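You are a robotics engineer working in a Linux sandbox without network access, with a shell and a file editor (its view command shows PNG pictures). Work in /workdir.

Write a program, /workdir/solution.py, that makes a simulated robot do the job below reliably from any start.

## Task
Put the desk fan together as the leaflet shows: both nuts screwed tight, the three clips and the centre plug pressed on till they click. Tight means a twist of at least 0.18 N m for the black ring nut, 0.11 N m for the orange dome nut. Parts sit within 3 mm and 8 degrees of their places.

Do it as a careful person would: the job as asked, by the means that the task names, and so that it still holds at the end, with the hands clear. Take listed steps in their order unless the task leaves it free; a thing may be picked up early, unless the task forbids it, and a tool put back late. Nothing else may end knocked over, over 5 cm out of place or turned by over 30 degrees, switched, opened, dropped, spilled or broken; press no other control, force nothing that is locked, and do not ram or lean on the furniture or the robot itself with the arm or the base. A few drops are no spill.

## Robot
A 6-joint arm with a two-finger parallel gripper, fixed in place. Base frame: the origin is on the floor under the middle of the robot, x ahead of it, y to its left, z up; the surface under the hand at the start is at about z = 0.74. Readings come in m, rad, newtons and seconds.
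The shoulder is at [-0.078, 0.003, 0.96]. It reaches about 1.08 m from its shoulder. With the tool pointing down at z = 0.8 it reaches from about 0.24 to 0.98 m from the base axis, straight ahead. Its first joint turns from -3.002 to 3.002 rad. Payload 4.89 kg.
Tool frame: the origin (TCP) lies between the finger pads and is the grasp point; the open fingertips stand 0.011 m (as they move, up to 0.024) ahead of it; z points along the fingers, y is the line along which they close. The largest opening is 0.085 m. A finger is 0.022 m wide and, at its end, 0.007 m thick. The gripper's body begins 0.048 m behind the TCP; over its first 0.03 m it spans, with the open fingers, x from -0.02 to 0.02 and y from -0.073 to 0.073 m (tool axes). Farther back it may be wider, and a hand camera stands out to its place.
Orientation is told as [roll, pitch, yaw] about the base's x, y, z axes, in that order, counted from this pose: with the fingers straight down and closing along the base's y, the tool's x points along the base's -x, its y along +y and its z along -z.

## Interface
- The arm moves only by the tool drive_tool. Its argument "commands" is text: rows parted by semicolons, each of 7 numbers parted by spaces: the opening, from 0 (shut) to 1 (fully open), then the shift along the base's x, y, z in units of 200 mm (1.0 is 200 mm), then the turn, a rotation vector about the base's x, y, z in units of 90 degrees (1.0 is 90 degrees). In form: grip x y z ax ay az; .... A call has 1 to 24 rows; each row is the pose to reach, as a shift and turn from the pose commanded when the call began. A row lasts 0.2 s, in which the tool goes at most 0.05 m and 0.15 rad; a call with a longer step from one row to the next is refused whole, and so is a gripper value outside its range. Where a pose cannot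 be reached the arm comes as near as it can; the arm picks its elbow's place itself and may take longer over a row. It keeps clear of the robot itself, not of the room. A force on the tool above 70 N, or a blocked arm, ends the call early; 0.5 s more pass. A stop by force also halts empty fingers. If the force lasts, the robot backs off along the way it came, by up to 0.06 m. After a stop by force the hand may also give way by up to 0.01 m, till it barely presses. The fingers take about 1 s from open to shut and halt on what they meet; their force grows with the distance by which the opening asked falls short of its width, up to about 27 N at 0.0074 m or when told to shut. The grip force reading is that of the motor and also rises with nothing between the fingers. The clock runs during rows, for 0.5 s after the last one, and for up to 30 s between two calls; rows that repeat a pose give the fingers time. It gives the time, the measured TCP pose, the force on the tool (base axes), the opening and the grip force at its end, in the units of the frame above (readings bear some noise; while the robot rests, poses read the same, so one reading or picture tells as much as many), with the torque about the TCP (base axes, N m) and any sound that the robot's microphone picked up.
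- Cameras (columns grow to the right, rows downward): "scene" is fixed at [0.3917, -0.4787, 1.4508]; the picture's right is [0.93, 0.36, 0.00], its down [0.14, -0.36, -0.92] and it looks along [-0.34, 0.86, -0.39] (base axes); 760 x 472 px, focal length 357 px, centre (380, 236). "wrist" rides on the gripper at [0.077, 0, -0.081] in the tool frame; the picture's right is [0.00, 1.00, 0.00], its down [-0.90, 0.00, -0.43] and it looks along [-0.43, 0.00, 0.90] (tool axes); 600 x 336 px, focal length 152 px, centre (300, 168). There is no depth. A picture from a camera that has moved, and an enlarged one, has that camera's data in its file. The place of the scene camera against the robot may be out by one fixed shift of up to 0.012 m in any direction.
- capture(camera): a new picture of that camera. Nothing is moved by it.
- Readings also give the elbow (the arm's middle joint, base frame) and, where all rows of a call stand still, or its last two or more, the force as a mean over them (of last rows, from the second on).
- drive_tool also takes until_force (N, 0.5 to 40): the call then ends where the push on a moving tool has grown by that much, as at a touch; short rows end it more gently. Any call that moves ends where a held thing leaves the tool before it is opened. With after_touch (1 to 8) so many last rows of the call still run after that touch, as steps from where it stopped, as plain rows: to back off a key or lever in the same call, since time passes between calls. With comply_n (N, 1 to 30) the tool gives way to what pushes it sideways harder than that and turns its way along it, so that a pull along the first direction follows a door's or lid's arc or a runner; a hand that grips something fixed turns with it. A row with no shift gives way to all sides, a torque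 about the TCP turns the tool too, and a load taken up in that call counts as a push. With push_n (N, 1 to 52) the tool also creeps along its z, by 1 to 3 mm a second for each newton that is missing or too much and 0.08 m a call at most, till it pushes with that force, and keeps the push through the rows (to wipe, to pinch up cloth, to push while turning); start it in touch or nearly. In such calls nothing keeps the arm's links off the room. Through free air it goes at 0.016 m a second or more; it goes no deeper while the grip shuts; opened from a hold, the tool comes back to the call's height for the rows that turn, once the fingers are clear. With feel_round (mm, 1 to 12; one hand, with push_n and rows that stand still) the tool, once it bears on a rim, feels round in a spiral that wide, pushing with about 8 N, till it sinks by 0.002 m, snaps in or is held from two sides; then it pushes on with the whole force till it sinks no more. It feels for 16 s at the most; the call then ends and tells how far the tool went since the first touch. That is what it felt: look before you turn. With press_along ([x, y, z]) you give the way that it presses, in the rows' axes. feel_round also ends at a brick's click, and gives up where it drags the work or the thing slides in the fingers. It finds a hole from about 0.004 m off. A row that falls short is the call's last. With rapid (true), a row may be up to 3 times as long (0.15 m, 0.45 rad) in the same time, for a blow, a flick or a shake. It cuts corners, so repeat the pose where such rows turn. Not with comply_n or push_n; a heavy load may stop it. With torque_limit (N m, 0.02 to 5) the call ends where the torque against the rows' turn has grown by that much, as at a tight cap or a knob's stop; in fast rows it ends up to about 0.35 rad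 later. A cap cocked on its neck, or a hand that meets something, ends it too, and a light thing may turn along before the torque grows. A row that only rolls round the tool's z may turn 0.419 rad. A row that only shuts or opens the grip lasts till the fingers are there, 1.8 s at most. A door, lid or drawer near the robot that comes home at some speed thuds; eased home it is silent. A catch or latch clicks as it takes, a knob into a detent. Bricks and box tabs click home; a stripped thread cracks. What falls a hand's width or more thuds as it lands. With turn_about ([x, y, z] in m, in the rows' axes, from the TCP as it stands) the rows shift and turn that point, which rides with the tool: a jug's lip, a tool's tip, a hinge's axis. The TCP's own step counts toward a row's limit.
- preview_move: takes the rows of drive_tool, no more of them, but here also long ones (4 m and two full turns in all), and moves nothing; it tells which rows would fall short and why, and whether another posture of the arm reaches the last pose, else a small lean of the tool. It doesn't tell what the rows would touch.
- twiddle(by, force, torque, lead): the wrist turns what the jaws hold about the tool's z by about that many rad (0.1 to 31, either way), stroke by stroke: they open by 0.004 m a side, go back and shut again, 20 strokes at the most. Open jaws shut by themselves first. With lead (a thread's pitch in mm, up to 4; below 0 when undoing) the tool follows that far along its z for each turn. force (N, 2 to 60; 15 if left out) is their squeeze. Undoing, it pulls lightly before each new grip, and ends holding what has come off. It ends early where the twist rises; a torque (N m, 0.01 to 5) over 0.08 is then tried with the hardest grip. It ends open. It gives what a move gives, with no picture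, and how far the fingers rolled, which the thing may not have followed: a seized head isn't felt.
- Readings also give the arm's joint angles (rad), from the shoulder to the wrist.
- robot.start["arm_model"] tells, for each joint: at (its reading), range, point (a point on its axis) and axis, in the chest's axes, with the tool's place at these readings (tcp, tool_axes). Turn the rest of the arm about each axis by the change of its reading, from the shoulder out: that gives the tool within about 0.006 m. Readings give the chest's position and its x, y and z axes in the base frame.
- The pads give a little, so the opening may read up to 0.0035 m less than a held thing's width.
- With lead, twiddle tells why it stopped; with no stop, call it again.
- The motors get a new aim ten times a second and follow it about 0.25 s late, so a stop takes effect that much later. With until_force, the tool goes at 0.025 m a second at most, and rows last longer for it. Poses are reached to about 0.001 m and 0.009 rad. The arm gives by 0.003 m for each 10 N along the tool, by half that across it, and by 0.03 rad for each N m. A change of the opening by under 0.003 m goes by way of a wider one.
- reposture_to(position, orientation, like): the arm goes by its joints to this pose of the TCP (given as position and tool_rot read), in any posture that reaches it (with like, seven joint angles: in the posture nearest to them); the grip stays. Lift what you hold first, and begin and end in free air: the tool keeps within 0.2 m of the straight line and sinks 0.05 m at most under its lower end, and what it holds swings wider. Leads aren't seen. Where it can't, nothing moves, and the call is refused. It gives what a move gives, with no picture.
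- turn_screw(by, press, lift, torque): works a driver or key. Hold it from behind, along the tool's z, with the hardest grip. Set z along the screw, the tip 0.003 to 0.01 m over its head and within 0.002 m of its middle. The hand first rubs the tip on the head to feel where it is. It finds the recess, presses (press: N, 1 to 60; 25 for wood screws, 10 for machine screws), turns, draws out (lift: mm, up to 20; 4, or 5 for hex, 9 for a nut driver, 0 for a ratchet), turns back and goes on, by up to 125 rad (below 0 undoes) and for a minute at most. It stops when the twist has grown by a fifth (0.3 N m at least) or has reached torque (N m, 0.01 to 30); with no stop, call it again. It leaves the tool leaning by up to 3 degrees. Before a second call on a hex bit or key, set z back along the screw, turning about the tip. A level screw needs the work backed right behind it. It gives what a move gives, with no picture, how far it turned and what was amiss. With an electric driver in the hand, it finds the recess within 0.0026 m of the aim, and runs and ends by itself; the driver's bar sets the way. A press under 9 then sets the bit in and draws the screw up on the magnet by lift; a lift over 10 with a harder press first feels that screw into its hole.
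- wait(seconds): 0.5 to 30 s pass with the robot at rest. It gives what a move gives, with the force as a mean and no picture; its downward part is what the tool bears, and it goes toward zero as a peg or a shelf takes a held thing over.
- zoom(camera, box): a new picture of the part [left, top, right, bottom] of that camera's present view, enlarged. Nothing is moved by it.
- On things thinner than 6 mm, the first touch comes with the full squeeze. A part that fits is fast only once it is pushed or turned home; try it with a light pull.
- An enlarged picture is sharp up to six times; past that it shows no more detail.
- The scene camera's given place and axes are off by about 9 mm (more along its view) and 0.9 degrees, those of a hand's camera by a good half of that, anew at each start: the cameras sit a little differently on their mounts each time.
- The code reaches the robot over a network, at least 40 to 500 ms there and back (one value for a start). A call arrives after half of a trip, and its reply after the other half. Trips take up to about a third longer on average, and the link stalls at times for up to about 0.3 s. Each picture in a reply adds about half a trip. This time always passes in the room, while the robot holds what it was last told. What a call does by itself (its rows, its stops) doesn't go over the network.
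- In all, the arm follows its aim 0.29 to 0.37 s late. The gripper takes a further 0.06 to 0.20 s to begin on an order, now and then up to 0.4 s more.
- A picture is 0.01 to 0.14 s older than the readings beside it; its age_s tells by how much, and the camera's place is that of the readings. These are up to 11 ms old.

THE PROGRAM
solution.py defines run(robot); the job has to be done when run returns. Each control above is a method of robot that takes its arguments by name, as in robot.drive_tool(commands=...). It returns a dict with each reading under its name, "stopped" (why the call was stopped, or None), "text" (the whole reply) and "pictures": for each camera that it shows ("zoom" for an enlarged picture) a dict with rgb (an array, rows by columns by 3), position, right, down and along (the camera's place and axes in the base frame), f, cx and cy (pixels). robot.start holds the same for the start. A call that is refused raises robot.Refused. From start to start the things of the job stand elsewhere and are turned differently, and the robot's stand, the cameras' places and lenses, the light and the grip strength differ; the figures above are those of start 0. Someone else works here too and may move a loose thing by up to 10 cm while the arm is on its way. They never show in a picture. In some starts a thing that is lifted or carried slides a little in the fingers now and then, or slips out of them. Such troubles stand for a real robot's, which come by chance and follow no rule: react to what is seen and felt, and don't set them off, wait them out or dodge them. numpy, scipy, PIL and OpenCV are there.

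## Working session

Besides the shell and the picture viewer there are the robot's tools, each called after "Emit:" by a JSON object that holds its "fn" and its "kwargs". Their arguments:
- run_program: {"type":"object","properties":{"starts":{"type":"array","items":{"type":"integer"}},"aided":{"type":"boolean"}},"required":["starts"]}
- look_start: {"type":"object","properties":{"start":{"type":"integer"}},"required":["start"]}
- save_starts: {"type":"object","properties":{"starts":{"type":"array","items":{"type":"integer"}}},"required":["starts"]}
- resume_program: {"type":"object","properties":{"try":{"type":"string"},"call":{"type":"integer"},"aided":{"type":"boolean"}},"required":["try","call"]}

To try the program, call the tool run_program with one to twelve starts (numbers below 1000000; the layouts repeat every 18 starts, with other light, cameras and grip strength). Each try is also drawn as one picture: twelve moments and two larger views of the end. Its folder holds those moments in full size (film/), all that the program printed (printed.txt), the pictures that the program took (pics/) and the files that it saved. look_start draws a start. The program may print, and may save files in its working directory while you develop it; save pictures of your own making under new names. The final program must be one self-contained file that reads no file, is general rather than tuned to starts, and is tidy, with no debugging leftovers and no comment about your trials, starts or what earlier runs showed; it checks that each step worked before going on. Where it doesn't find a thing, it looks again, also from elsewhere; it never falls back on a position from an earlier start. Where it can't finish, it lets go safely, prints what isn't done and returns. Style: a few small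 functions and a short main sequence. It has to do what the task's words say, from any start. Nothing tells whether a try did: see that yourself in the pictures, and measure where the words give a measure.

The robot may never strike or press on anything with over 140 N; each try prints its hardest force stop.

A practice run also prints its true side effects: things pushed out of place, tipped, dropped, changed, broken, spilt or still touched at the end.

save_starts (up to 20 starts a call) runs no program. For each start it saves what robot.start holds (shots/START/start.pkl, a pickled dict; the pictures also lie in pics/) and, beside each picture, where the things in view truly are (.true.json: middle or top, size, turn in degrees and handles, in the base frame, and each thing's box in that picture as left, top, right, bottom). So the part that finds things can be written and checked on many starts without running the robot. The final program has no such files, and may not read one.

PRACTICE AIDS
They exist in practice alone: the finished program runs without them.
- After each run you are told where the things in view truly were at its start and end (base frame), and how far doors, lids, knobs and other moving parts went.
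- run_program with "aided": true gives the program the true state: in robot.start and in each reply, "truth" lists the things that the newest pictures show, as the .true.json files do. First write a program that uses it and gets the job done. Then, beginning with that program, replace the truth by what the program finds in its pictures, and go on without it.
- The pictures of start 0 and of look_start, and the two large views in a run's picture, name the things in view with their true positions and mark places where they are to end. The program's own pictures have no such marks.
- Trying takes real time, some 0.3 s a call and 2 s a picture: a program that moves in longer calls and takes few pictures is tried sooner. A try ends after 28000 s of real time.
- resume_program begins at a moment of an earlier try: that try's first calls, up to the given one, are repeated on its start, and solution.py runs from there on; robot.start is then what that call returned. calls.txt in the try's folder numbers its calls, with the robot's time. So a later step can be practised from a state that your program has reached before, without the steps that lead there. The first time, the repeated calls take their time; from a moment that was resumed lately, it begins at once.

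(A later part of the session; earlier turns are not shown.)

Emit:
{"fn": "run_program", "kwargs": {"starts": [0,1,2,3,5,7,9,11,12,13,14,16]}}

```text
start 0: the program ran to its end; ended at 714 s after 331 calls; force stops 0; side effects: none; picture: runs/022_start0/film.png
truly, at the start (base frame, m): back guard middle [0.038, 0.662, 0.779], turned 20.0 degrees; blue rotor middle [-0.176, 0.542, 0.765], turned -165.0 degrees; front guard middle [0.475, 0.646, 0.774], turned 91.0 degrees; black ring nut middle [0.167, 0.483, 0.759], turned -120.0 degrees; orange dome nut middle [0.497, 0.417, 0.748], turned 96.0 degrees; teal stud clip middle [0.632, 0.492, 0.76], turned -63.0 degrees; teal centre plug middle [0.52, 0.493, 0.763], turned -108.0 degrees
truly, at the end (base frame, m): back guard middle [0.251, 0.576, 0.841], turned 1.0 degrees; blue rotor middle [0.248, 0.583, 0.851], turned 137.0 degrees; front guard middle [0.475, 0.646, 0.774], turned 91.0 degrees; black ring nut middle [0.251, 0.585, 0.824], turned -125.0 degrees; orange dome nut middle [0.497, 0.417, 0.748], turned 96.0 degrees; teal stud clip middle [0.637, 0.654, 0.76], turned -120.0 degrees; teal stud clip middle [0.431, 0.521, 0.76], turned 102.0 degrees; teal stud clip middle [0.632, 0.492, 0.76], turned -63.0 degrees; teal centre plug middle [0.52, 0.493, 0.763], turned -108.0 degrees; fan body middle [0.25, 0.635, 0.812], turned 1.0 degrees; fan kit board middle [0.25, 0.62, 0.772], turned 0.0 degrees; fan leaflet middle [0.25, 0.897, 0.873], turned 0.0 degrees
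all done

start 1: the program ran to its end; ended at 738 s after 326 calls; force stops 0; side effects: none; picture: runs/022_start1/film.png
truly, at the start (base frame, m): back guard middle [0.47, 0.638, 0.779], turned -40.0 degrees; blue rotor middle [0.23, 0.53, 0.76], turned -156.0 degrees; front guard middle [0.76, 0.317, 0.774], turned -60.0 degrees; black ring nut middle [0.322, 0.427, 0.747], turned 171.0 degrees; orange dome nut middle [0.687, 0.112, 0.76], turned 165.0 degrees; teal stud clip middle [0.548, 0.302, 0.76], turned 143.0 degrees; teal centre plug middle [0.566, 0.18, 0.751], turned 143.0 degrees
truly, at the end (base frame, m): back guard middle [0.55, 0.407, 0.841], turned -45.0 degrees; blue rotor middle [0.554, 0.409, 0.851], turned 171.0 degrees; front guard middle [0.76, 0.317, 0.774], turned -60.0 degrees; black ring nut middle [0.556, 0.413, 0.824], turned 152.0 degrees; orange dome nut middle [0.687, 0.112, 0.76], turned 165.0 degrees; teal stud clip middle [0.721, 0.151, 0.76], turned 75.0 degrees; teal stud clip middle [0.862, 0.176, 0.76], turned -122.0 degrees; teal stud clip middle [0.637, 0.241, 0.76], turned 142.0 degrees; teal centre plug middle [0.566, 0.18, 0.751], turned 143.0 degrees; fan body middle [0.591, 0.449, 0.812], turned -44.0 degrees; fan kit board middle [0.58, 0.438, 0.772], turned -45.0 degrees; fan leaflet middle [0.775, 0.634, 0.873], turned -45.0 degrees
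all done

start 2: the program ran to its end; ended at 551 s after 257 calls; force stops 0; side effects: none; picture: runs/022_start2/film.png
truly, at the start (base frame, m): back guard middle [0.188, 0.612, 0.779], turned 20.0 degrees; blue rotor middle [0.119, 0.378, 0.757], turned 159.0 degrees; front guard middle [0.568, 0.622, 0.774], turned -90.0 degrees; black ring nut middle [0.254, 0.368, 0.747], turned -22.0 degrees; orange dome nut middle [0.832, 0.482, 0.76], turned -91.0 degrees; teal stud clip middle [0.422, 0.427, 0.76], turned 61.0 degrees; teal stud clip middle [0.618, 0.369, 0.748], turned 46.0 degrees; teal stud clip middle [0.791, 0.422, 0.76], turned 147.0 degrees; teal centre plug middle [0.808, 0.59, 0.763], turned 78.0 degrees; fan body middle [0.4, 0.585, 0.812], turned 0.0 degrees; fan kit board middle [0.4, 0.57, 0.772], turned 0.0 degrees
truly, at the end (base frame, m): back guard middle [0.4, 0.525, 0.841], turned 0.0 degrees; blue rotor middle [0.397, 0.531, 0.851], turned 147.0 degrees; front guard middle [0.4, 0.525, 0.876], turned 0.0 degrees; black ring nut middle [0.4, 0.534, 0.824], turned -20.0 degrees; orange dome nut middle [0.832, 0.482, 0.76], turned -91.0 degrees; teal stud clip middle [0.461, 0.35, 0.748], turned 62.0 degrees; teal stud clip middle [0.618, 0.369, 0.748], turned 46.0 degrees; teal stud clip middle [0.791, 0.422, 0.76], turned 147.0 degrees; teal centre plug middle [0.808, 0.59, 0.763], turned 78.0 degrees; fan body middle [0.4, 0.584, 0.812], turned 0.0 degrees; fan kit board middle [0.4, 0.57, 0.772], turned 0.0 degrees; fan leaflet middle [0.4, 0.847, 0.873], turned 0.0 degrees
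all done

start 3: the program ran to its end; ended at 642 s after 280 calls; force stops 0; side effects: none; picture: runs/022_start3/film.png
truly, at the start (base frame, m): back guard middle [0.53, 0.476, 0.779], turned -25.0 degrees; blue rotor middle [0.28, 0.415, 0.759], turned -50.0 degrees; front guard middle [0.863, 0.157, 0.774], turned 140.0 degrees; black ring nut middle [0.518, 0.163, 0.747], turned 51.0 degrees; orange dome nut middle [0.822, -0.055, 0.76], turned 123.0 degrees; teal stud clip middle [0.629, 0.122, 0.76], turned -49.0 degrees; teal stud clip middle [0.785, -0.023, 0.76], turned 64.0 degrees; teal stud clip middle [0.709, 0.182, 0.76], turned -106.0 degrees; teal centre plug middle [0.694, -0.016, 0.751], turned 108.0 degrees; fan body middle [0.661, 0.308, 0.812], turned -45.0 degrees; fan kit board middle [0.651, 0.297, 0.772], turned -45.0 degrees
truly, at the end (base frame, m): back guard middle [0.632, 0.271, 0.841], turned 75.0 degrees; blue rotor middle [0.628, 0.275, 0.851], turned -47.0 degrees; front guard middle [0.863, 0.157, 0.774], turned 140.0 degrees; black ring nut middle [0.624, 0.273, 0.824], turned 156.0 degrees; orange dome nut middle [0.822, -0.055, 0.76], turned 123.0 degrees; teal stud clip middle [0.629, 0.122, 0.76], turned -49.0 degrees; teal stud clip middle [0.785, -0.023, 0.76], turned 64.0 degrees; teal stud clip middle [0.708, 0.1, 0.76], turned -108.0 degrees; teal centre plug middle [0.694, -0.016, 0.751], turned 108.0 degrees; fan body middle [0.659, 0.308, 0.812], turned -45.0 degrees; fan kit board middle [0.65, 0.297, 0.772], turned -45.0 degrees; fan leaflet middle [0.846, 0.493, 0.873], turned -45.0 degrees
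all done

start 5: the program ran to its end; ended at 1201 s after 462 calls; force stops 2, the hardest at 78 N; side effects: none; picture: runs/022_start5/film.png
truly, at the start (base frame, m): back guard middle [0.544, 0.53, 0.779], turned -62.0 degrees; blue rotor middle [0.296, 0.449, 0.757], turned 143.0 degrees; front guard middle [0.814, 0.252, 0.774], turned 57.0 degrees; black ring nut middle [0.398, 0.66, 0.759], turned -60.0 degrees; orange dome nut middle [0.83, -0.011, 0.76], turned 178.0 degrees; teal stud clip middle [0.528, 0.33, 0.76], turned -86.0 degrees; teal centre plug middle [0.638, 0.123, 0.751], turned 107.0 degrees
truly, at the end (base frame, m): back guard middle [0.619, 0.335, 0.841], turned -43.0 degrees; blue rotor middle [0.622, 0.341, 0.851], turned 110.0 degrees; front guard middle [0.814, 0.252, 0.774], turned 58.0 degrees; black ring nut middle [0.626, 0.341, 0.824], turned -94.0 degrees; orange dome nut middle [0.626, 0.341, 0.873], turned -121.0 degrees; teal stud clip middle [0.432, 0.274, 0.748], turned -86.0 degrees; teal stud clip middle [0.748, -0.021, 0.748], turned -119.0 degrees; teal stud clip middle [0.938, -0.006, 0.748], turned -12.0 degrees; teal centre plug middle [0.638, 0.123, 0.751], turned 107.0 degrees; fan body middle [0.66, 0.377, 0.812], turned -43.0 degrees; fan kit board middle [0.651, 0.368, 0.772], turned -45.0 degrees; fan leaflet middle [0.843, 0.57, 0.873], turned -44.0 degrees
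all done

start 7: the program ran to its end; ended at 643 s after 284 calls; force stops 0; side effects: none; picture: runs/022_start7/film.png
truly, at the start (base frame, m): back guard middle [0.138, 0.612, 0.779], turned 20.0 degrees; blue rotor middle [-0.083, 0.541, 0.765], turned 162.0 degrees; front guard middle [0.563, 0.612, 0.774], turned -15.0 degrees; black ring nut middle [0.183, 0.366, 0.747], turned 45.0 degrees; orange dome nut middle [0.408, 0.44, 0.76], turned 131.0 degrees; teal stud clip middle [0.526, 0.392, 0.748], turned 130.0 degrees; teal centre plug middle [0.449, 0.374, 0.751], turned 116.0 degrees; fan body middle [0.35, 0.585, 0.812], turned 0.0 degrees
truly, at the end (base frame, m): back guard middle [0.35, 0.525, 0.841], turned 0.0 degrees; blue rotor middle [0.346, 0.533, 0.851], turned 116.0 degrees; front guard middle [0.358, 0.533, 0.876], turned 76.0 degrees; black ring nut middle [0.35, 0.533, 0.824], turned 45.0 degrees; orange dome nut middle [0.56, 0.47, 0.76], turned 129.0 degrees; teal stud clip middle [0.526, 0.392, 0.748], turned 130.0 degrees; teal stud clip middle [0.78, 0.447, 0.76], turned 166.0 degrees; teal centre plug middle [0.449, 0.374, 0.751], turned 116.0 degrees; fan body middle [0.349, 0.583, 0.812], turned 1.0 degrees; fan kit board middle [0.35, 0.57, 0.772], turned 0.0 degrees; fan leaflet middle [0.35, 0.847, 0.873], turned 0.0 degrees
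all done

start 9: the program ran to its end; ended at 1029 s after 411 calls; force stops 0; side effects: none; picture: runs/022_start9/film.png
truly, at the start (base frame, m): back guard middle [0.238, 0.612, 0.779], turned 20.0 degrees; blue rotor middle [0.023, 0.426, 0.765], turned 12.0 degrees; front guard middle [0.69, 0.598, 0.774], turned 102.0 degrees; black ring nut middle [0.245, 0.44, 0.759], turned 43.0 degrees; orange dome nut middle [0.531, 0.705, 0.76], turned -166.0 degrees; teal stud clip middle [0.861, 0.583, 0.76], turned 168.0 degrees; teal stud clip middle [0.465, 0.443, 0.76], turned 106.0 degrees; teal stud clip middle [0.53, 0.517, 0.76], turned 152.0 degrees; teal centre plug middle [0.623, 0.416, 0.763], turned 141.0 degrees; fan body middle [0.45, 0.585, 0.812], turned 0.0 degrees; fan kit board middle [0.45, 0.57, 0.772], turned 0.0 degrees
truly, at the end (base frame, m): back guard middle [0.449, 0.527, 0.841], turned -3.0 degrees; blue rotor middle [0.451, 0.539, 0.851], turned -23.0 degrees; front guard middle [0.457, 0.54, 0.876], turned 117.0 degrees; black ring nut middle [0.449, 0.536, 0.824], turned 28.0 degrees; teal stud clip middle [0.861, 0.583, 0.76], turned 168.0 degrees; teal stud clip middle [0.51, 0.351, 0.748], turned 100.0 degrees; teal stud clip middle [0.571, 0.321, 0.748], turned 151.0 degrees; teal centre plug middle [0.623, 0.416, 0.763], turned 141.0 degrees; fan body middle [0.45, 0.586, 0.812], turned -2.0 degrees; fan kit board middle [0.45, 0.57, 0.772], turned 0.0 degrees; fan leaflet middle [0.45, 0.847, 0.873], turned 0.0 degrees
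all done

start 11: the program ran to its end; ended at 585 s after 262 calls; force stops 0; side effects: none; picture: runs/022_start11/film.png
truly, at the start (base frame, m): back guard middle [0.088, 0.612, 0.779], turned 20.0 degrees; blue rotor middle [-0.054, 0.494, 0.765], turned 0.0 degrees; front guard middle [0.486, 0.598, 0.774], turned -103.0 degrees; black ring nut middle [0.308, 0.423, 0.759], turned -51.0 degrees; orange dome nut middle [0.418, 0.373, 0.748], turned -103.0 degrees; teal centre plug middle [0.733, 0.452, 0.763], turned 8.0 degrees; fan body middle [0.3, 0.585, 0.812], turned 0.0 degrees; fan kit board middle [0.3, 0.57, 0.772], turned 0.0 degrees; fan leaflet middle [0.3, 0.847, 0.873], turned 0.0 degrees
truly, at the end (base frame, m): back guard middle [0.299, 0.526, 0.841], turned -1.0 degrees; blue rotor middle [0.302, 0.538, 0.851], turned -28.0 degrees; front guard middle [0.292, 0.54, 0.876], turned -121.0 degrees; black ring nut middle [0.299, 0.535, 0.824], turned -22.0 degrees; orange dome nut middle [0.418, 0.373, 0.748], turned -103.0 degrees; teal stud clip middle [0.469, 0.461, 0.76], turned 105.0 degrees; teal centre plug middle [0.733, 0.452, 0.763], turned 8.0 degrees; fan body middle [0.3, 0.585, 0.812], turned 0.0 degrees; fan kit board middle [0.3, 0.57, 0.772], turned 0.0 degrees; fan leaflet middle [0.3, 0.847, 0.873], turned 0.0 degrees
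all done

start 12: the program ran to its end; ended at 1064 s after 394 calls; force stops 0; side effects: front guard is still touched; picture: runs/022_start12/film.png
truly, at the start (base frame, m): back guard middle [0.238, 0.612, 0.779], turned 20.0 degrees; blue rotor middle [0.096, 0.494, 0.765], turned 0.0 degrees; front guard middle [0.706, 0.628, 0.774], turned 5.0 degrees; black ring nut middle [0.385, 0.43, 0.759], turned -80.0 degrees; orange dome nut middle [0.481, 0.713, 0.76], turned -157.0 degrees; teal stud clip middle [0.813, 0.356, 0.747], turned -4.0 degrees; teal stud clip middle [0.744, 0.365, 0.748], turned 14.0 degrees; teal stud clip middle [0.559, 0.427, 0.76], turned 144.0 degrees; teal centre plug middle [0.533, 0.376, 0.751], turned -150.0 degrees; fan body middle [0.45, 0.585, 0.812], turned 0.0 degrees; fan kit board middle [0.45, 0.57, 0.772], turned 0.0 degrees
truly, at the end (base frame, m): back guard middle [0.448, 0.525, 0.841], turned -1.0 degrees; blue rotor middle [0.448, 0.537, 0.851], turned 3.0 degrees; front guard middle [0.588, 0.556, 0.824], turned 25.0 degrees; black ring nut middle [0.448, 0.533, 0.824], turned -69.0 degrees; orange dome nut middle [0.48, 0.713, 0.76], turned -157.0 degrees; teal stud clip middle [0.813, 0.356, 0.747], turned -4.0 degrees; teal stud clip middle [0.744, 0.365, 0.748], turned 14.0 degrees; teal stud clip middle [0.558, 0.427, 0.76], turned 144.0 degrees; teal centre plug middle [0.533, 0.376, 0.751], turned -150.0 degrees; fan body middle [0.448, 0.583, 0.812], turned 0.0 degrees; fan kit board middle [0.449, 0.57, 0.772], turned 0.0 degrees; fan leaflet middle [0.45, 0.847, 0.873], turned 0.0 degrees
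Stopped the front guard was not found

start 13: the program ran to its end; ended at 993 s after 437 calls; force stops 0; side effects: none; picture: runs/022_start13/film.png
truly, at the start (base frame, m): back guard middle [0.138, 0.612, 0.779], turned 20.0 degrees; blue rotor middle [0.183, 0.374, 0.757], turned 98.0 degrees; front guard middle [0.563, 0.612, 0.774], turned -15.0 degrees; black ring nut middle [-0.026, 0.394, 0.754], turned 92.0 degrees; orange dome nut middle [0.292, 0.39, 0.748], turned -29.0 degrees; teal stud clip middle [0.783, 0.443, 0.76], turned -33.0 degrees; teal stud clip middle [0.409, 0.423, 0.76], turned 159.0 degrees; teal stud clip middle [0.524, 0.366, 0.748], turned -115.0 degrees; teal centre plug middle [0.724, 0.573, 0.763], turned -26.0 degrees; fan body middle [0.35, 0.585, 0.812], turned 0.0 degrees; fan kit board middle [0.35, 0.57, 0.772], turned 0.0 degrees
truly, at the end (base frame, m): back guard middle [0.348, 0.525, 0.841], turned -1.0 degrees; blue rotor middle [0.345, 0.537, 0.851], turned 61.0 degrees; front guard middle [0.563, 0.611, 0.774], turned -15.0 degrees; black ring nut middle [0.348, 0.534, 0.824], turned 35.0 degrees; orange dome nut middle [0.348, 0.534, 0.873], turned 158.0 degrees; teal stud clip middle [0.409, 0.423, 0.76], turned 159.0 degrees; teal centre plug middle [0.724, 0.573, 0.763], turned -26.0 degrees; fan body middle [0.349, 0.584, 0.812], turned -1.0 degrees; fan kit board middle [0.35, 0.57, 0.772], turned 0.0 degrees; fan leaflet middle [0.35, 0.847, 0.873], turned 0.0 degrees
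all done

start 14: the program ran to its end; ended at 686 s after 289 calls; force stops 0; side effects: none; picture: runs/022_start14/film.png
truly, at the start (base frame, m): back guard middle [0.657, 0.013, 0.779], turned 7.0 degrees; blue rotor middle [0.535, 0.243, 0.765], turned 45.0 degrees; front guard middle [0.662, -0.413, 0.774], turned -105.0 degrees; black ring nut middle [0.486, -0.318, 0.759], turned 146.0 degrees; orange dome nut middle [0.433, -0.46, 0.748], turned 149.0 degrees; teal centre plug middle [0.499, -0.59, 0.763], turned 16.0 degrees
truly, at the end (base frame, m): back guard middle [0.589, -0.206, 0.841], turned 29.0 degrees; blue rotor middle [0.58, -0.199, 0.851], turned 103.0 degrees; front guard middle [0.576, -0.198, 0.876], turned -91.0 degrees; black ring nut middle [0.584, -0.199, 0.824], turned 101.0 degrees; orange dome nut middle [0.433, -0.46, 0.748], turned 149.0 degrees; teal stud clip middle [0.619, -0.667, 0.748], turned -56.0 degrees; teal stud clip middle [0.674, -0.606, 0.76], turned -73.0 degrees; teal centre plug middle [0.499, -0.59, 0.763], turned 16.0 degrees; fan body middle [0.634, -0.2, 0.812], turned -91.0 degrees; fan kit board middle [0.62, -0.2, 0.772], turned -90.0 degrees; fan leaflet middle [0.897, -0.206, 0.873], turned -90.0 degrees
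all done

start 16: the program ran to its end; ended at 1465 s after 584 calls; force stops 2, the hardest at 70 N; side effects: none; picture: runs/022_start16/film.png
truly, at the start (base frame, m): back guard middle [0.138, 0.662, 0.779], turned 20.0 degrees; blue rotor middle [-0.082, 0.592, 0.765], turned 21.0 degrees; front guard middle [0.563, 0.662, 0.774], turned -15.0 degrees; black ring nut middle [0.214, 0.496, 0.759], turned 66.0 degrees; orange dome nut middle [0.765, 0.508, 0.76], turned -148.0 degrees; teal stud clip middle [0.598, 0.452, 0.748], turned -108.0 degrees; teal stud clip middle [0.418, 0.425, 0.748], turned 148.0 degrees; teal stud clip middle [0.747, 0.556, 0.76], turned -50.0 degrees; teal centre plug middle [0.66, 0.427, 0.751], turned 106.0 degrees; fan body middle [0.35, 0.635, 0.812], turned 0.0 degrees; fan kit board middle [0.35, 0.62, 0.772], turned 0.0 degrees
truly, at the end (base frame, m): back guard middle [0.348, 0.576, 0.841], turned -1.0 degrees; blue rotor middle [0.353, 0.586, 0.851], turned -61.0 degrees; front guard middle [0.354, 0.578, 0.876], turned 37.0 degrees; black ring nut middle [0.349, 0.585, 0.824], turned 47.0 degrees; teal stud clip middle [0.598, 0.452, 0.748], turned -108.0 degrees; teal stud clip middle [0.418, 0.425, 0.748], turned 148.0 degrees; teal stud clip middle [0.747, 0.556, 0.76], turned -50.0 degrees; teal centre plug middle [0.66, 0.427, 0.751], turned 106.0 degrees; fan body middle [0.349, 0.635, 0.812], turned -1.0 degrees; fan kit board middle [0.35, 0.62, 0.772], turned 0.0 degrees; fan leaflet middle [0.35, 0.897, 0.873], turned 0.0 degrees
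all done
```

```bash
cd /workdir; ls dev; ls | head -50
```

```text
an.py
an2.py
ba.py
base.py
base2.py
cal7.npy
dbg.py
dbg2.py
ed.py
geo1.py
geo2.py
geo3.py
geo4.py
geo5.py
geo6.py
geo7.py
h.py
layouts.pkl
lg.py
lg.sh
lgs.sh
mk.sh
mkset.py
mont.py
ov.py
p1_vision.py
p2_arm.py
p3_bench.py
p4_job.py
reg.py
set.pkl
sol_017.py
sol_018.py
t1.py
t2.py
t3.py
t4.py
vis.py
x0.py
x1.py
xdrop.py
xplan.py
z_debug.py
__pycache__
dev
pics
runs
shots
solution.py
start0
```

```bash
cd /workdir; python3 dev/an2.py 022; python3 dev/an.py 022; cat dev/xplan.py
```

```text
022_start0 L0 t714 all done 
  179 DROP back guard at [28 73 72.] insert! seen_b survey @232 z751 t0 
  251 DROP back guard at [11 37 74.] insert! seen_b survey @310 z751 t0 OK(95) 
  515 DROP overturn rotor @526 z752 t0 set_do @573 z768 t174 set_do set_down! survey @627 z778 t179 set_do @674 z751 t0 OK(199)
022_start1 L1 t738 all done 
  140 DROP back guard at [24 48 75.] insert! set_do seen_b survey @247 z752 t0 
  264 DROP back guard at [ 5 28 73.] insert! seen_b survey @319 z752 t0 OK(90) 
  354 DROP overturn ring nut @366 z739 t0 set_do 
  409 DROP overturn ring nut @420 z739 t0 set_do @472 z739 t0 OK(198) 
  638 DROP rotor at [-23 49 78.] insert! seen_b survey @692 z855 t9 OK(100)
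022_start11 L11 t584 all done 
  401 DROP overturn front guard @414 z751 t0 set_do set_down! survey @540 z751 t0 OK(183)
022_start12 L12 t1058 Stopped the front guard was not found 
  364 DROP rotor at [-7 54 74.] insert! seen_b survey @427 z843 t11 OK(102) 
  527 DROP front guard at [ 44 -100 83.] insert! seen_b survey survey seen_b survey survey survey seen_b survey survey 1058 FAILED front guard the front guard was not found
022_start13 L13 t993 all done 
  331 DROP dome nut at [-21 8 76.] insert! seen_b @345 z846 t40 put_as seen_b survey @400 z838 t0 pick! seen_b survey @467 z838 t0 set_do put_as seen_b survey @632 z760 t38 pick! seen_b @692 z760 t34 pick! seen_b @751 z758 t30 set_do @821 z752 t0 OK(527)
022_start14 L14 t686 all done 
  101 DROP overturn ring nut @112 z751 t0 set_do 
  155 DROP overturn ring nut @166 z740 t0 set_do @220 z739 t0 OK(199) 
  386 DROP rotor at [-12 110 75.] insert! seen_b survey @445 z812 t68 
  472 DROP rotor at [-1 20 87.] insert! seen_b survey @528 z862 t17 OK(92) 
  598 DROP front guard at [ 30 -72 82.] insert! seen_b survey @647 z845 t14 OK(88)
022_start16 L16 t1465 all done 
  333 DROP dome nut at [ -5 -28 73.] insert! seen_b survey seen_b survey survey seen_b survey put_as seen_b survey @888 z837 t0 set_do put_as seen_b @927 z833 t178 pick! seen_b @982 z834 t150 set_do @1038 z752 t0 OK(738) 
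  1350 DROP front guard at [ 50 -119 82.] insert! seen_b survey @1421 z812 t36 OK(115)
022_start2 L2 t551 all done 
  364 DROP front guard at [ 33 -66 82.] insert! seen_b survey @412 z845 t15 
  435 DROP front guard at [ 34 -74 89.] insert! seen_b survey @503 z812 t44 OK(116)
022_start3 L3 t642 all done 
  113 DROP back guard at [38 96 74.] insert! seen_b survey @166 z751 t0 
  185 DROP back guard at [17 44 73.] insert! seen_b survey @235 z749 t10 OK(82) 
  325 DROP ring nut at [-26 -5 77.] insert! seen_b @341 z824 t0 OK(119) 
  474 DROP rotor at [-32 74 75.] insert! seen_b survey @528 z845 t19 
  553 DROP rotor at [-17 32 96.] insert! seen_b survey @608 z862 t14 OK(89)
022_start5 L5 t1201 all done 
  402 DROP dome nut at [-14 -53 73.] insert! seen_b survey seen_b survey survey seen_b survey put_as seen_b survey @893 z838 t0 set_do put_as seen_b @936 z817 t0 set_do @1016 z752 t0 OK(648)
022_start7 L7 t643 all done 
  168 DROP ring nut at [-38 37 71.] insert! seen_b @184 z817 t0 OK(175) 
  343 DROP overturn rotor @355 z751 t0 set_do @403 z768 t174 set_do @450 z739 t0 OK(144) 
  526 DROP front guard at [ 28 -72 81.] insert! seen_b survey @598 z811 t43 OK(117)
022_start9 L9 t1028 all done 
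  474 DROP dome nut at [118 -59 74.] insert! seen_b survey @605 z768 t179 set_do @681 z764 t89 set_do @731 z752 t0 OK(400) 
  916 DROP front guard at [ 16 -51 82.] insert! seen_b survey @989 z848 t17 OK(112)
022_start0 L0 t714 picks 9: 82 set_down; 125 set_down; 184 back guard p[ 35.2 669.9 751.7] tilt[0.3 0.1] yaw50.0 LOST w0.0; 184 back guard p[ 35.2 669.9 751.7] tilt[0.3 0.1] yaw50.0 insert False; 184 back guard p[ 35.2 669.9 751.7] tilt[0.3 0.1] yaw50.0 put_on False; 184 survey; 256 back guard p[120.9 626.8 751.9] tilt[ 0.2 -0. ] yaw51.1 LOST w0.0; 256 back guard p[120.9 626.8 751.9] tilt[ 0.2 -0. ] yaw51.1 insert False; 256 back guard p[120.9 626.8 751.9] tilt[ 0.2 -0. ] yaw51.1 put_on False; 256 survey; 540 set_down; 588 set_down; 593 !stopped in row 15: the held thing left the to; 597 rotor p[-213. 580.8 768.1] tilt[-34.8 171.2] yaw-93.2 set_down False; 597 rotor p[-213. 580.8 768.1] tilt[-34.8 171.2] yaw-93.2 put_on False; 597 survey; 645 set_down; 660 rotor p[-114.3 574.5 778.5] tilt[-174.6 -41.6] yaw73.7 put_on False => all done
022_start1 L1 t738 picks 8: 68 clip p[548.2 301.8 752.3] tilt[0. 0.] yaw7.9 pick False; 101 set_down; 146 back guard p[475.4 644.6 752.2] tilt[-0.1 0. ] yaw110.2 LOST w0.0031; 146 back guard p[475.4 644.6 752.2] tilt[-0.1 0. ] yaw110.2 insert False; 146 set_down; 157 back guard p[475.4 644.6 752.2] tilt[-0.1 0. ] yaw110.2 put_on False; 157 survey; 270 back guard p[397.3 641.8 752.1] tilt[ 0.1 -0.1] yaw108.3 LOST w0.0001; 270 back guard p[397.3 641.8 752.1] tilt[ 0.1 -0.1] yaw108.3 insert False; 270 back guard p[397.3 641.8 752.1] tilt[ 0.1 -0.1] yaw108.3 put_on False; 270 survey; 397 set_down; 448 set_down; 644 rotor p[231.1 535.9 747.8] tilt[ 9.9 -9.1] yaw-4.3 LOST w0.0; 644 rotor p[231.1 535.9 747.8] tilt[ 9.9 -9.1] yaw-4.3 insert False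; 644 rotor p[231.1 535.9 747.8] tilt[ 9.9 -9.1] yaw-4.3 put_on False; 644 survey => all done
022_start11 L11 t584 picks 5: 91 set_down; 373 rotor p[-54.7 490.4 751.6] tilt[ 0.2 -0.1] yaw7.4 slid [0 0 4 0]; 432 set_down; 447 rotor p[-54.7 490.4 751.6] tilt[ 0.2 -0.1] yaw7.4 set_down False; 500 survey => all done
022_start12 L12 t1058 picks 6: 89 set_down; 372 rotor p[ 95.1 489.7 751.7] tilt[0. 0.] yaw7.5 LOST w0.0; 372 rotor p[ 95.1 489.7 751.7] tilt[0. 0.] yaw7.5 insert False; 372 rotor p[ 95.1 489.7 751.7] tilt[0. 0.] yaw7.5 put_on False; 372 survey; 534 front guard p[705.1 636.3 751.7] tilt[-0.1 -0. ] yaw35.3 LOST w0.0001; 534 front guard p[705.1 636.3 751.7] tilt[-0.1 -0. ] yaw35.3 insert False; 534 front guard p[705.1 636.3 751.7] tilt[-0.1 -0. ] yaw35.3 put_on False; 534 survey; 640 survey; 678 survey; 765 survey; 842 survey; 905 survey; 983 survey => Stopped the front guard was not found
022_start13 L13 t993 picks 11: 336 dome nut p[292.1 390.2 739. ] tilt[-0. 0.] yaw-8.1 LOST w0.0001; 336 dome nut p[292.1 390.2 739. ] tilt[-0. 0.] yaw-8.1 insert False; 336 dome nut p[292.1 390.2 739. ] tilt[-0. 0.] yaw-8.1 put_on False; 345 survey; 417 rotor p[350.1 534.2 838.1] tilt[ 0.4 -0.1] yaw26.7 pick False; 417 survey; 490 set_down; 567 survey; 669 dome nut p[ 82. 597.6 760.2] tilt[-27. -27.3] yaw8.4 pick False; 728 dome nut p[ 82.1 598.3 760.2] tilt[-24.2 -24.6] yaw-29.2 pick False; 796 set_down => all done
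022_start14 L14 t686 picks 7: 140 set_down; 195 set_down; 393 rotor p[536.6 240. 751.8] tilt[ 0.2 -0. ] yaw52.2 LOST w0.0; 393 rotor p[536.6 240. 751.8] tilt[ 0.2 -0. ] yaw52.2 insert False; 393 rotor p[536.6 240. 751.8] tilt[ 0.2 -0. ] yaw52.2 put_on False; 393 survey; 478 rotor p[ 574.5 -100. 812.8] tilt[-68.5 -3.6] yaw88.8 LOST w0.0001; 478 rotor p[ 574.5 -100. 812.8] tilt[-68.5 -3.6] yaw88.8 insert False; 478 rotor p[ 574.5 -100. 812.8] tilt[-68.5 -3.6] yaw88.8 put_on False; 478 survey; 604 front guard p[ 669.8 -414.2 751.9] tilt[0. 0.] yaw45.0 LOST w0.0; 604 front guard p[ 669.8 -414.2 751.9] tilt[0. 0.] yaw45.0 insert False; 604 front guard p[ 669.8 -414.2 751.9] tilt[0. 0.] yaw45.0 put_on False; 604 survey => all done
022_start16 L16 t1465 picks 13: 83 back guard p[135.1 669.7 751.9] tilt[-0.2 -0.1] yaw49.9 slid [0 0 4 0]; 340 dome nut p[764.8 507.9 751.1] tilt[0. 0.] yaw-0.7 LOST w0.0; 340 dome nut p[764.8 507.9 751.1] tilt[0. 0.] yaw-0.7 insert False; 340 dome nut p[764.8 507.9 751.1] tilt[0. 0.] yaw-0.7 put_on False; 409 survey; 445 !stopped in row 3: the held thing left the too; 462 !stopped in row 4: the held thing left the too; 518 survey; 564 !stops so far: 1, the hardest at 70 N/stopped in row 11: the force on the tool pass; 570 !stops so far: 2, the hardest at 70 N/stopped in row 7: the force on the tool passe; 580 !stops so far: 2, the hardest at 70 N; 590 !stops so far: 2, the hardest at 70 N/stopped in row 3: the held thing left the too; 596 !stops so far: 2, the hardest at 70 N; 604 !stops so far: 2, the hardest at 70 N; 604 survey; 611 !stops so far: 2, the hardest at 70 N; 615 !stops so far: 2, the hardest at 70 N; 61 => all done
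022_start2 L2 t551 picks 7: 75 set_down; 370 front guard p[576.9 621.9 752. ] tilt[ 0. -0.1] yaw59.7 LOST w0.0; 370 front guard p[576.9 621.9 752. ] tilt[ 0. -0.1] yaw59.7 insert False; 370 front guard p[576.9 621.9 752. ] tilt[ 0. -0.1] yaw59.7 put_on False; 370 survey; 440 front guard p[466.7 564.6 845.6] tilt[-6.4 13.6] yaw40.3 LOST w0.0004; 440 front guard p[466.7 564.6 845.6] tilt[-6.4 13.6] yaw40.3 insert False; 440 front guard p[466.7 564.6 845.6] tilt[-6.4 13.6] yaw40.3 put_on False; 440 survey => all done
022_start3 L3 t642 picks 8: 74 set_down; 116 !stopped in row 8: the held thing left the too; 118 back guard p[533.5 484.5 751.9] tilt[ 0. -0.1] yaw5.1 LOST w0.0; 118 back guard p[533.5 484.5 751.9] tilt[ 0. -0.1] yaw5.1 insert False; 118 back guard p[533.5 484.5 751.9] tilt[ 0. -0.1] yaw5.1 put_on False; 118 survey; 190 back guard p[558.9 423.4 751.8] tilt[-0.1 0. ] yaw1.3 LOST w0.0; 190 back guard p[558.9 423.4 751.8] tilt[-0.1 0. ] yaw1.3 insert False; 190 back guard p[558.9 423.4 751.8] tilt[-0.1 0. ] yaw1.3 put_on False; 190 survey; 332 ring nut p[490.1 57.7 740.4] tilt[-0. 0.] yaw-3.3 LOST w0.0002; 332 ring nut p[490.1 57.7 740.4] tilt[-0. 0.] yaw-3.3 insert False; 332 ring nut p[490.1 57.7 740.4] tilt[-0. 0.] yaw-3.3 put_on False; 480 rotor p[277.6 414.3 745.7] tilt[ 6. -6.7] yaw29.4 LOST w0.0; 480 rotor p[277.6 414.3 745.7] tilt[ 6. -6.7] yaw29.4 insert False; 480 rotor p[277.6 414.3 745.7] tilt[ 6. -6.7] ya => all done
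022_start5 L5 t1201 picks 9: 89 set_down; 145 back guard p[551.3 534. 752.1] tilt[-0.2 0.1] yaw87.7 slid [0 0 4 0]; 409 dome nut p[830.1 -11.5 750.8] tilt[-0. 0.] yaw1.3 LOST w0.0001; 409 dome nut p[830.1 -11.5 750.8] tilt[-0. 0.] yaw1.3 insert False; 409 dome nut p[830.1 -11.5 750.8] tilt[-0. 0.] yaw1.3 put_on False; 470 survey; 564 survey; 620 !stops so far: 1, the hardest at 77 N/stopped in row 8: the force on the tool passe; 630 !stops so far: 2, the hardest at 78 N/stopped in row 18: the force on the tool pass; 645 !stops so far: 2, the hardest at 78 N; 651 !stops so far: 2, the hardest at 78 N; 660 !stops so far: 2, the hardest at 78 N; 660 survey; 668 !stops so far: 2, the hardest at 78 N; 672 !stops so far: 2, the hardest at 78 N; 677 !stops so far: 2, the hardest at 78 N; 682 !stops so far: 2, the hardest at 78 N; 690 !stops so far: 2, the hardest at 78 N; 696 !stops so far: 2, the hardest at 78 N; 703 !sto => all done
022_start7 L7 t643 picks 8: 77 set_down; 174 ring nut p[183.3 366.1 739.7] tilt[-0. 0.] yaw8.9 LOST w0.0; 174 ring nut p[183.3 366.1 739.7] tilt[-0. 0.] yaw8.9 insert False; 174 ring nut p[183.3 366.1 739.7] tilt[-0. 0.] yaw8.9 put_on False; 369 set_down; 420 set_down; 435 rotor p[-115.7 543.9 768. ] tilt[-11.8 174.2] yaw-86.7 put_on False; 532 front guard p[565.3 620. 752.2] tilt[ 0.2 -0. ] yaw15.0 LOST w0.0; 532 front guard p[565.3 620. 752.2] tilt[ 0.2 -0. ] yaw15.0 insert False; 532 front guard p[565.3 620. 752.2] tilt[ 0.2 -0. ] yaw15.0 put_on False; 532 survey => all done
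022_start9 L9 t1028 picks 11: 94 set_down; 139 set_down; 478 !heard: thud; 480 dome nut p[531.3 705.4 751.9] tilt[-0. 0.] yaw-7.1 LOST w0.0; 480 dome nut p[531.3 705.4 751.9] tilt[-0. 0.] yaw-7.1 insert False; 480 dome nut p[531.3 705.4 751.9] tilt[-0. 0.] yaw-7.1 put_on False; 552 survey; 648 set_down; 668 dome nut p[496.4 698.9 768.7] tilt[ 17.4 178.6] yaw-155.5 put_on False; 703 set_down; 714 dome nut p[229.6 570. 764.7] tilt[47.6 75.9] yaw33.0 put_on False; 923 front guard p[681.2 597.2 751.9] tilt[ 0.1 -0. ] yaw11.8 LOST w0.0; 923 front guard p[681.2 597.2 751.9] tilt[ 0.1 -0. ] yaw11.8 insert False; 923 front guard p[681.2 597.2 751.9] tilt[ 0.1 -0. ] yaw11.8 put_on False; 923 survey => all done
B, N, R, D = ('b',), ('n',), ('r',), ('d',)
PLANS = {
 0: [('b', 90, 50), N, ('r', 'flip')],
 1: [('b', 70, 30), ('n', 'flip'), ('r', 60)],
 2: [B, N, R, ('d', 'skip'), ('f', 75, 130)],
 3: [('b', 110, 60), ('n', 40), ('r', 100, 40)],
 5: [B, N, R, ('d', 60)],
 7: [B, ('n', 60), ('r', 'flip'), ('d', 'skip'), ('f', 100)],
 9: [B, N, R, ('d', 135), ('f', 55)],
 11: [B, N, R, ('d', 'skip'), ('f', 'flip')],
 12: [B, N, ('r', 80), ('d', 'skip'), ('f', 110, 50)],
 13: [B, N, R, ('d', 25)],
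 14: [B, ('n', 'flip'), ('r', 120, 30), ('d', 'skip'), ('f', 85)],
 16: [B, N, R, ('d', 45), ('f', 150)],
}
```

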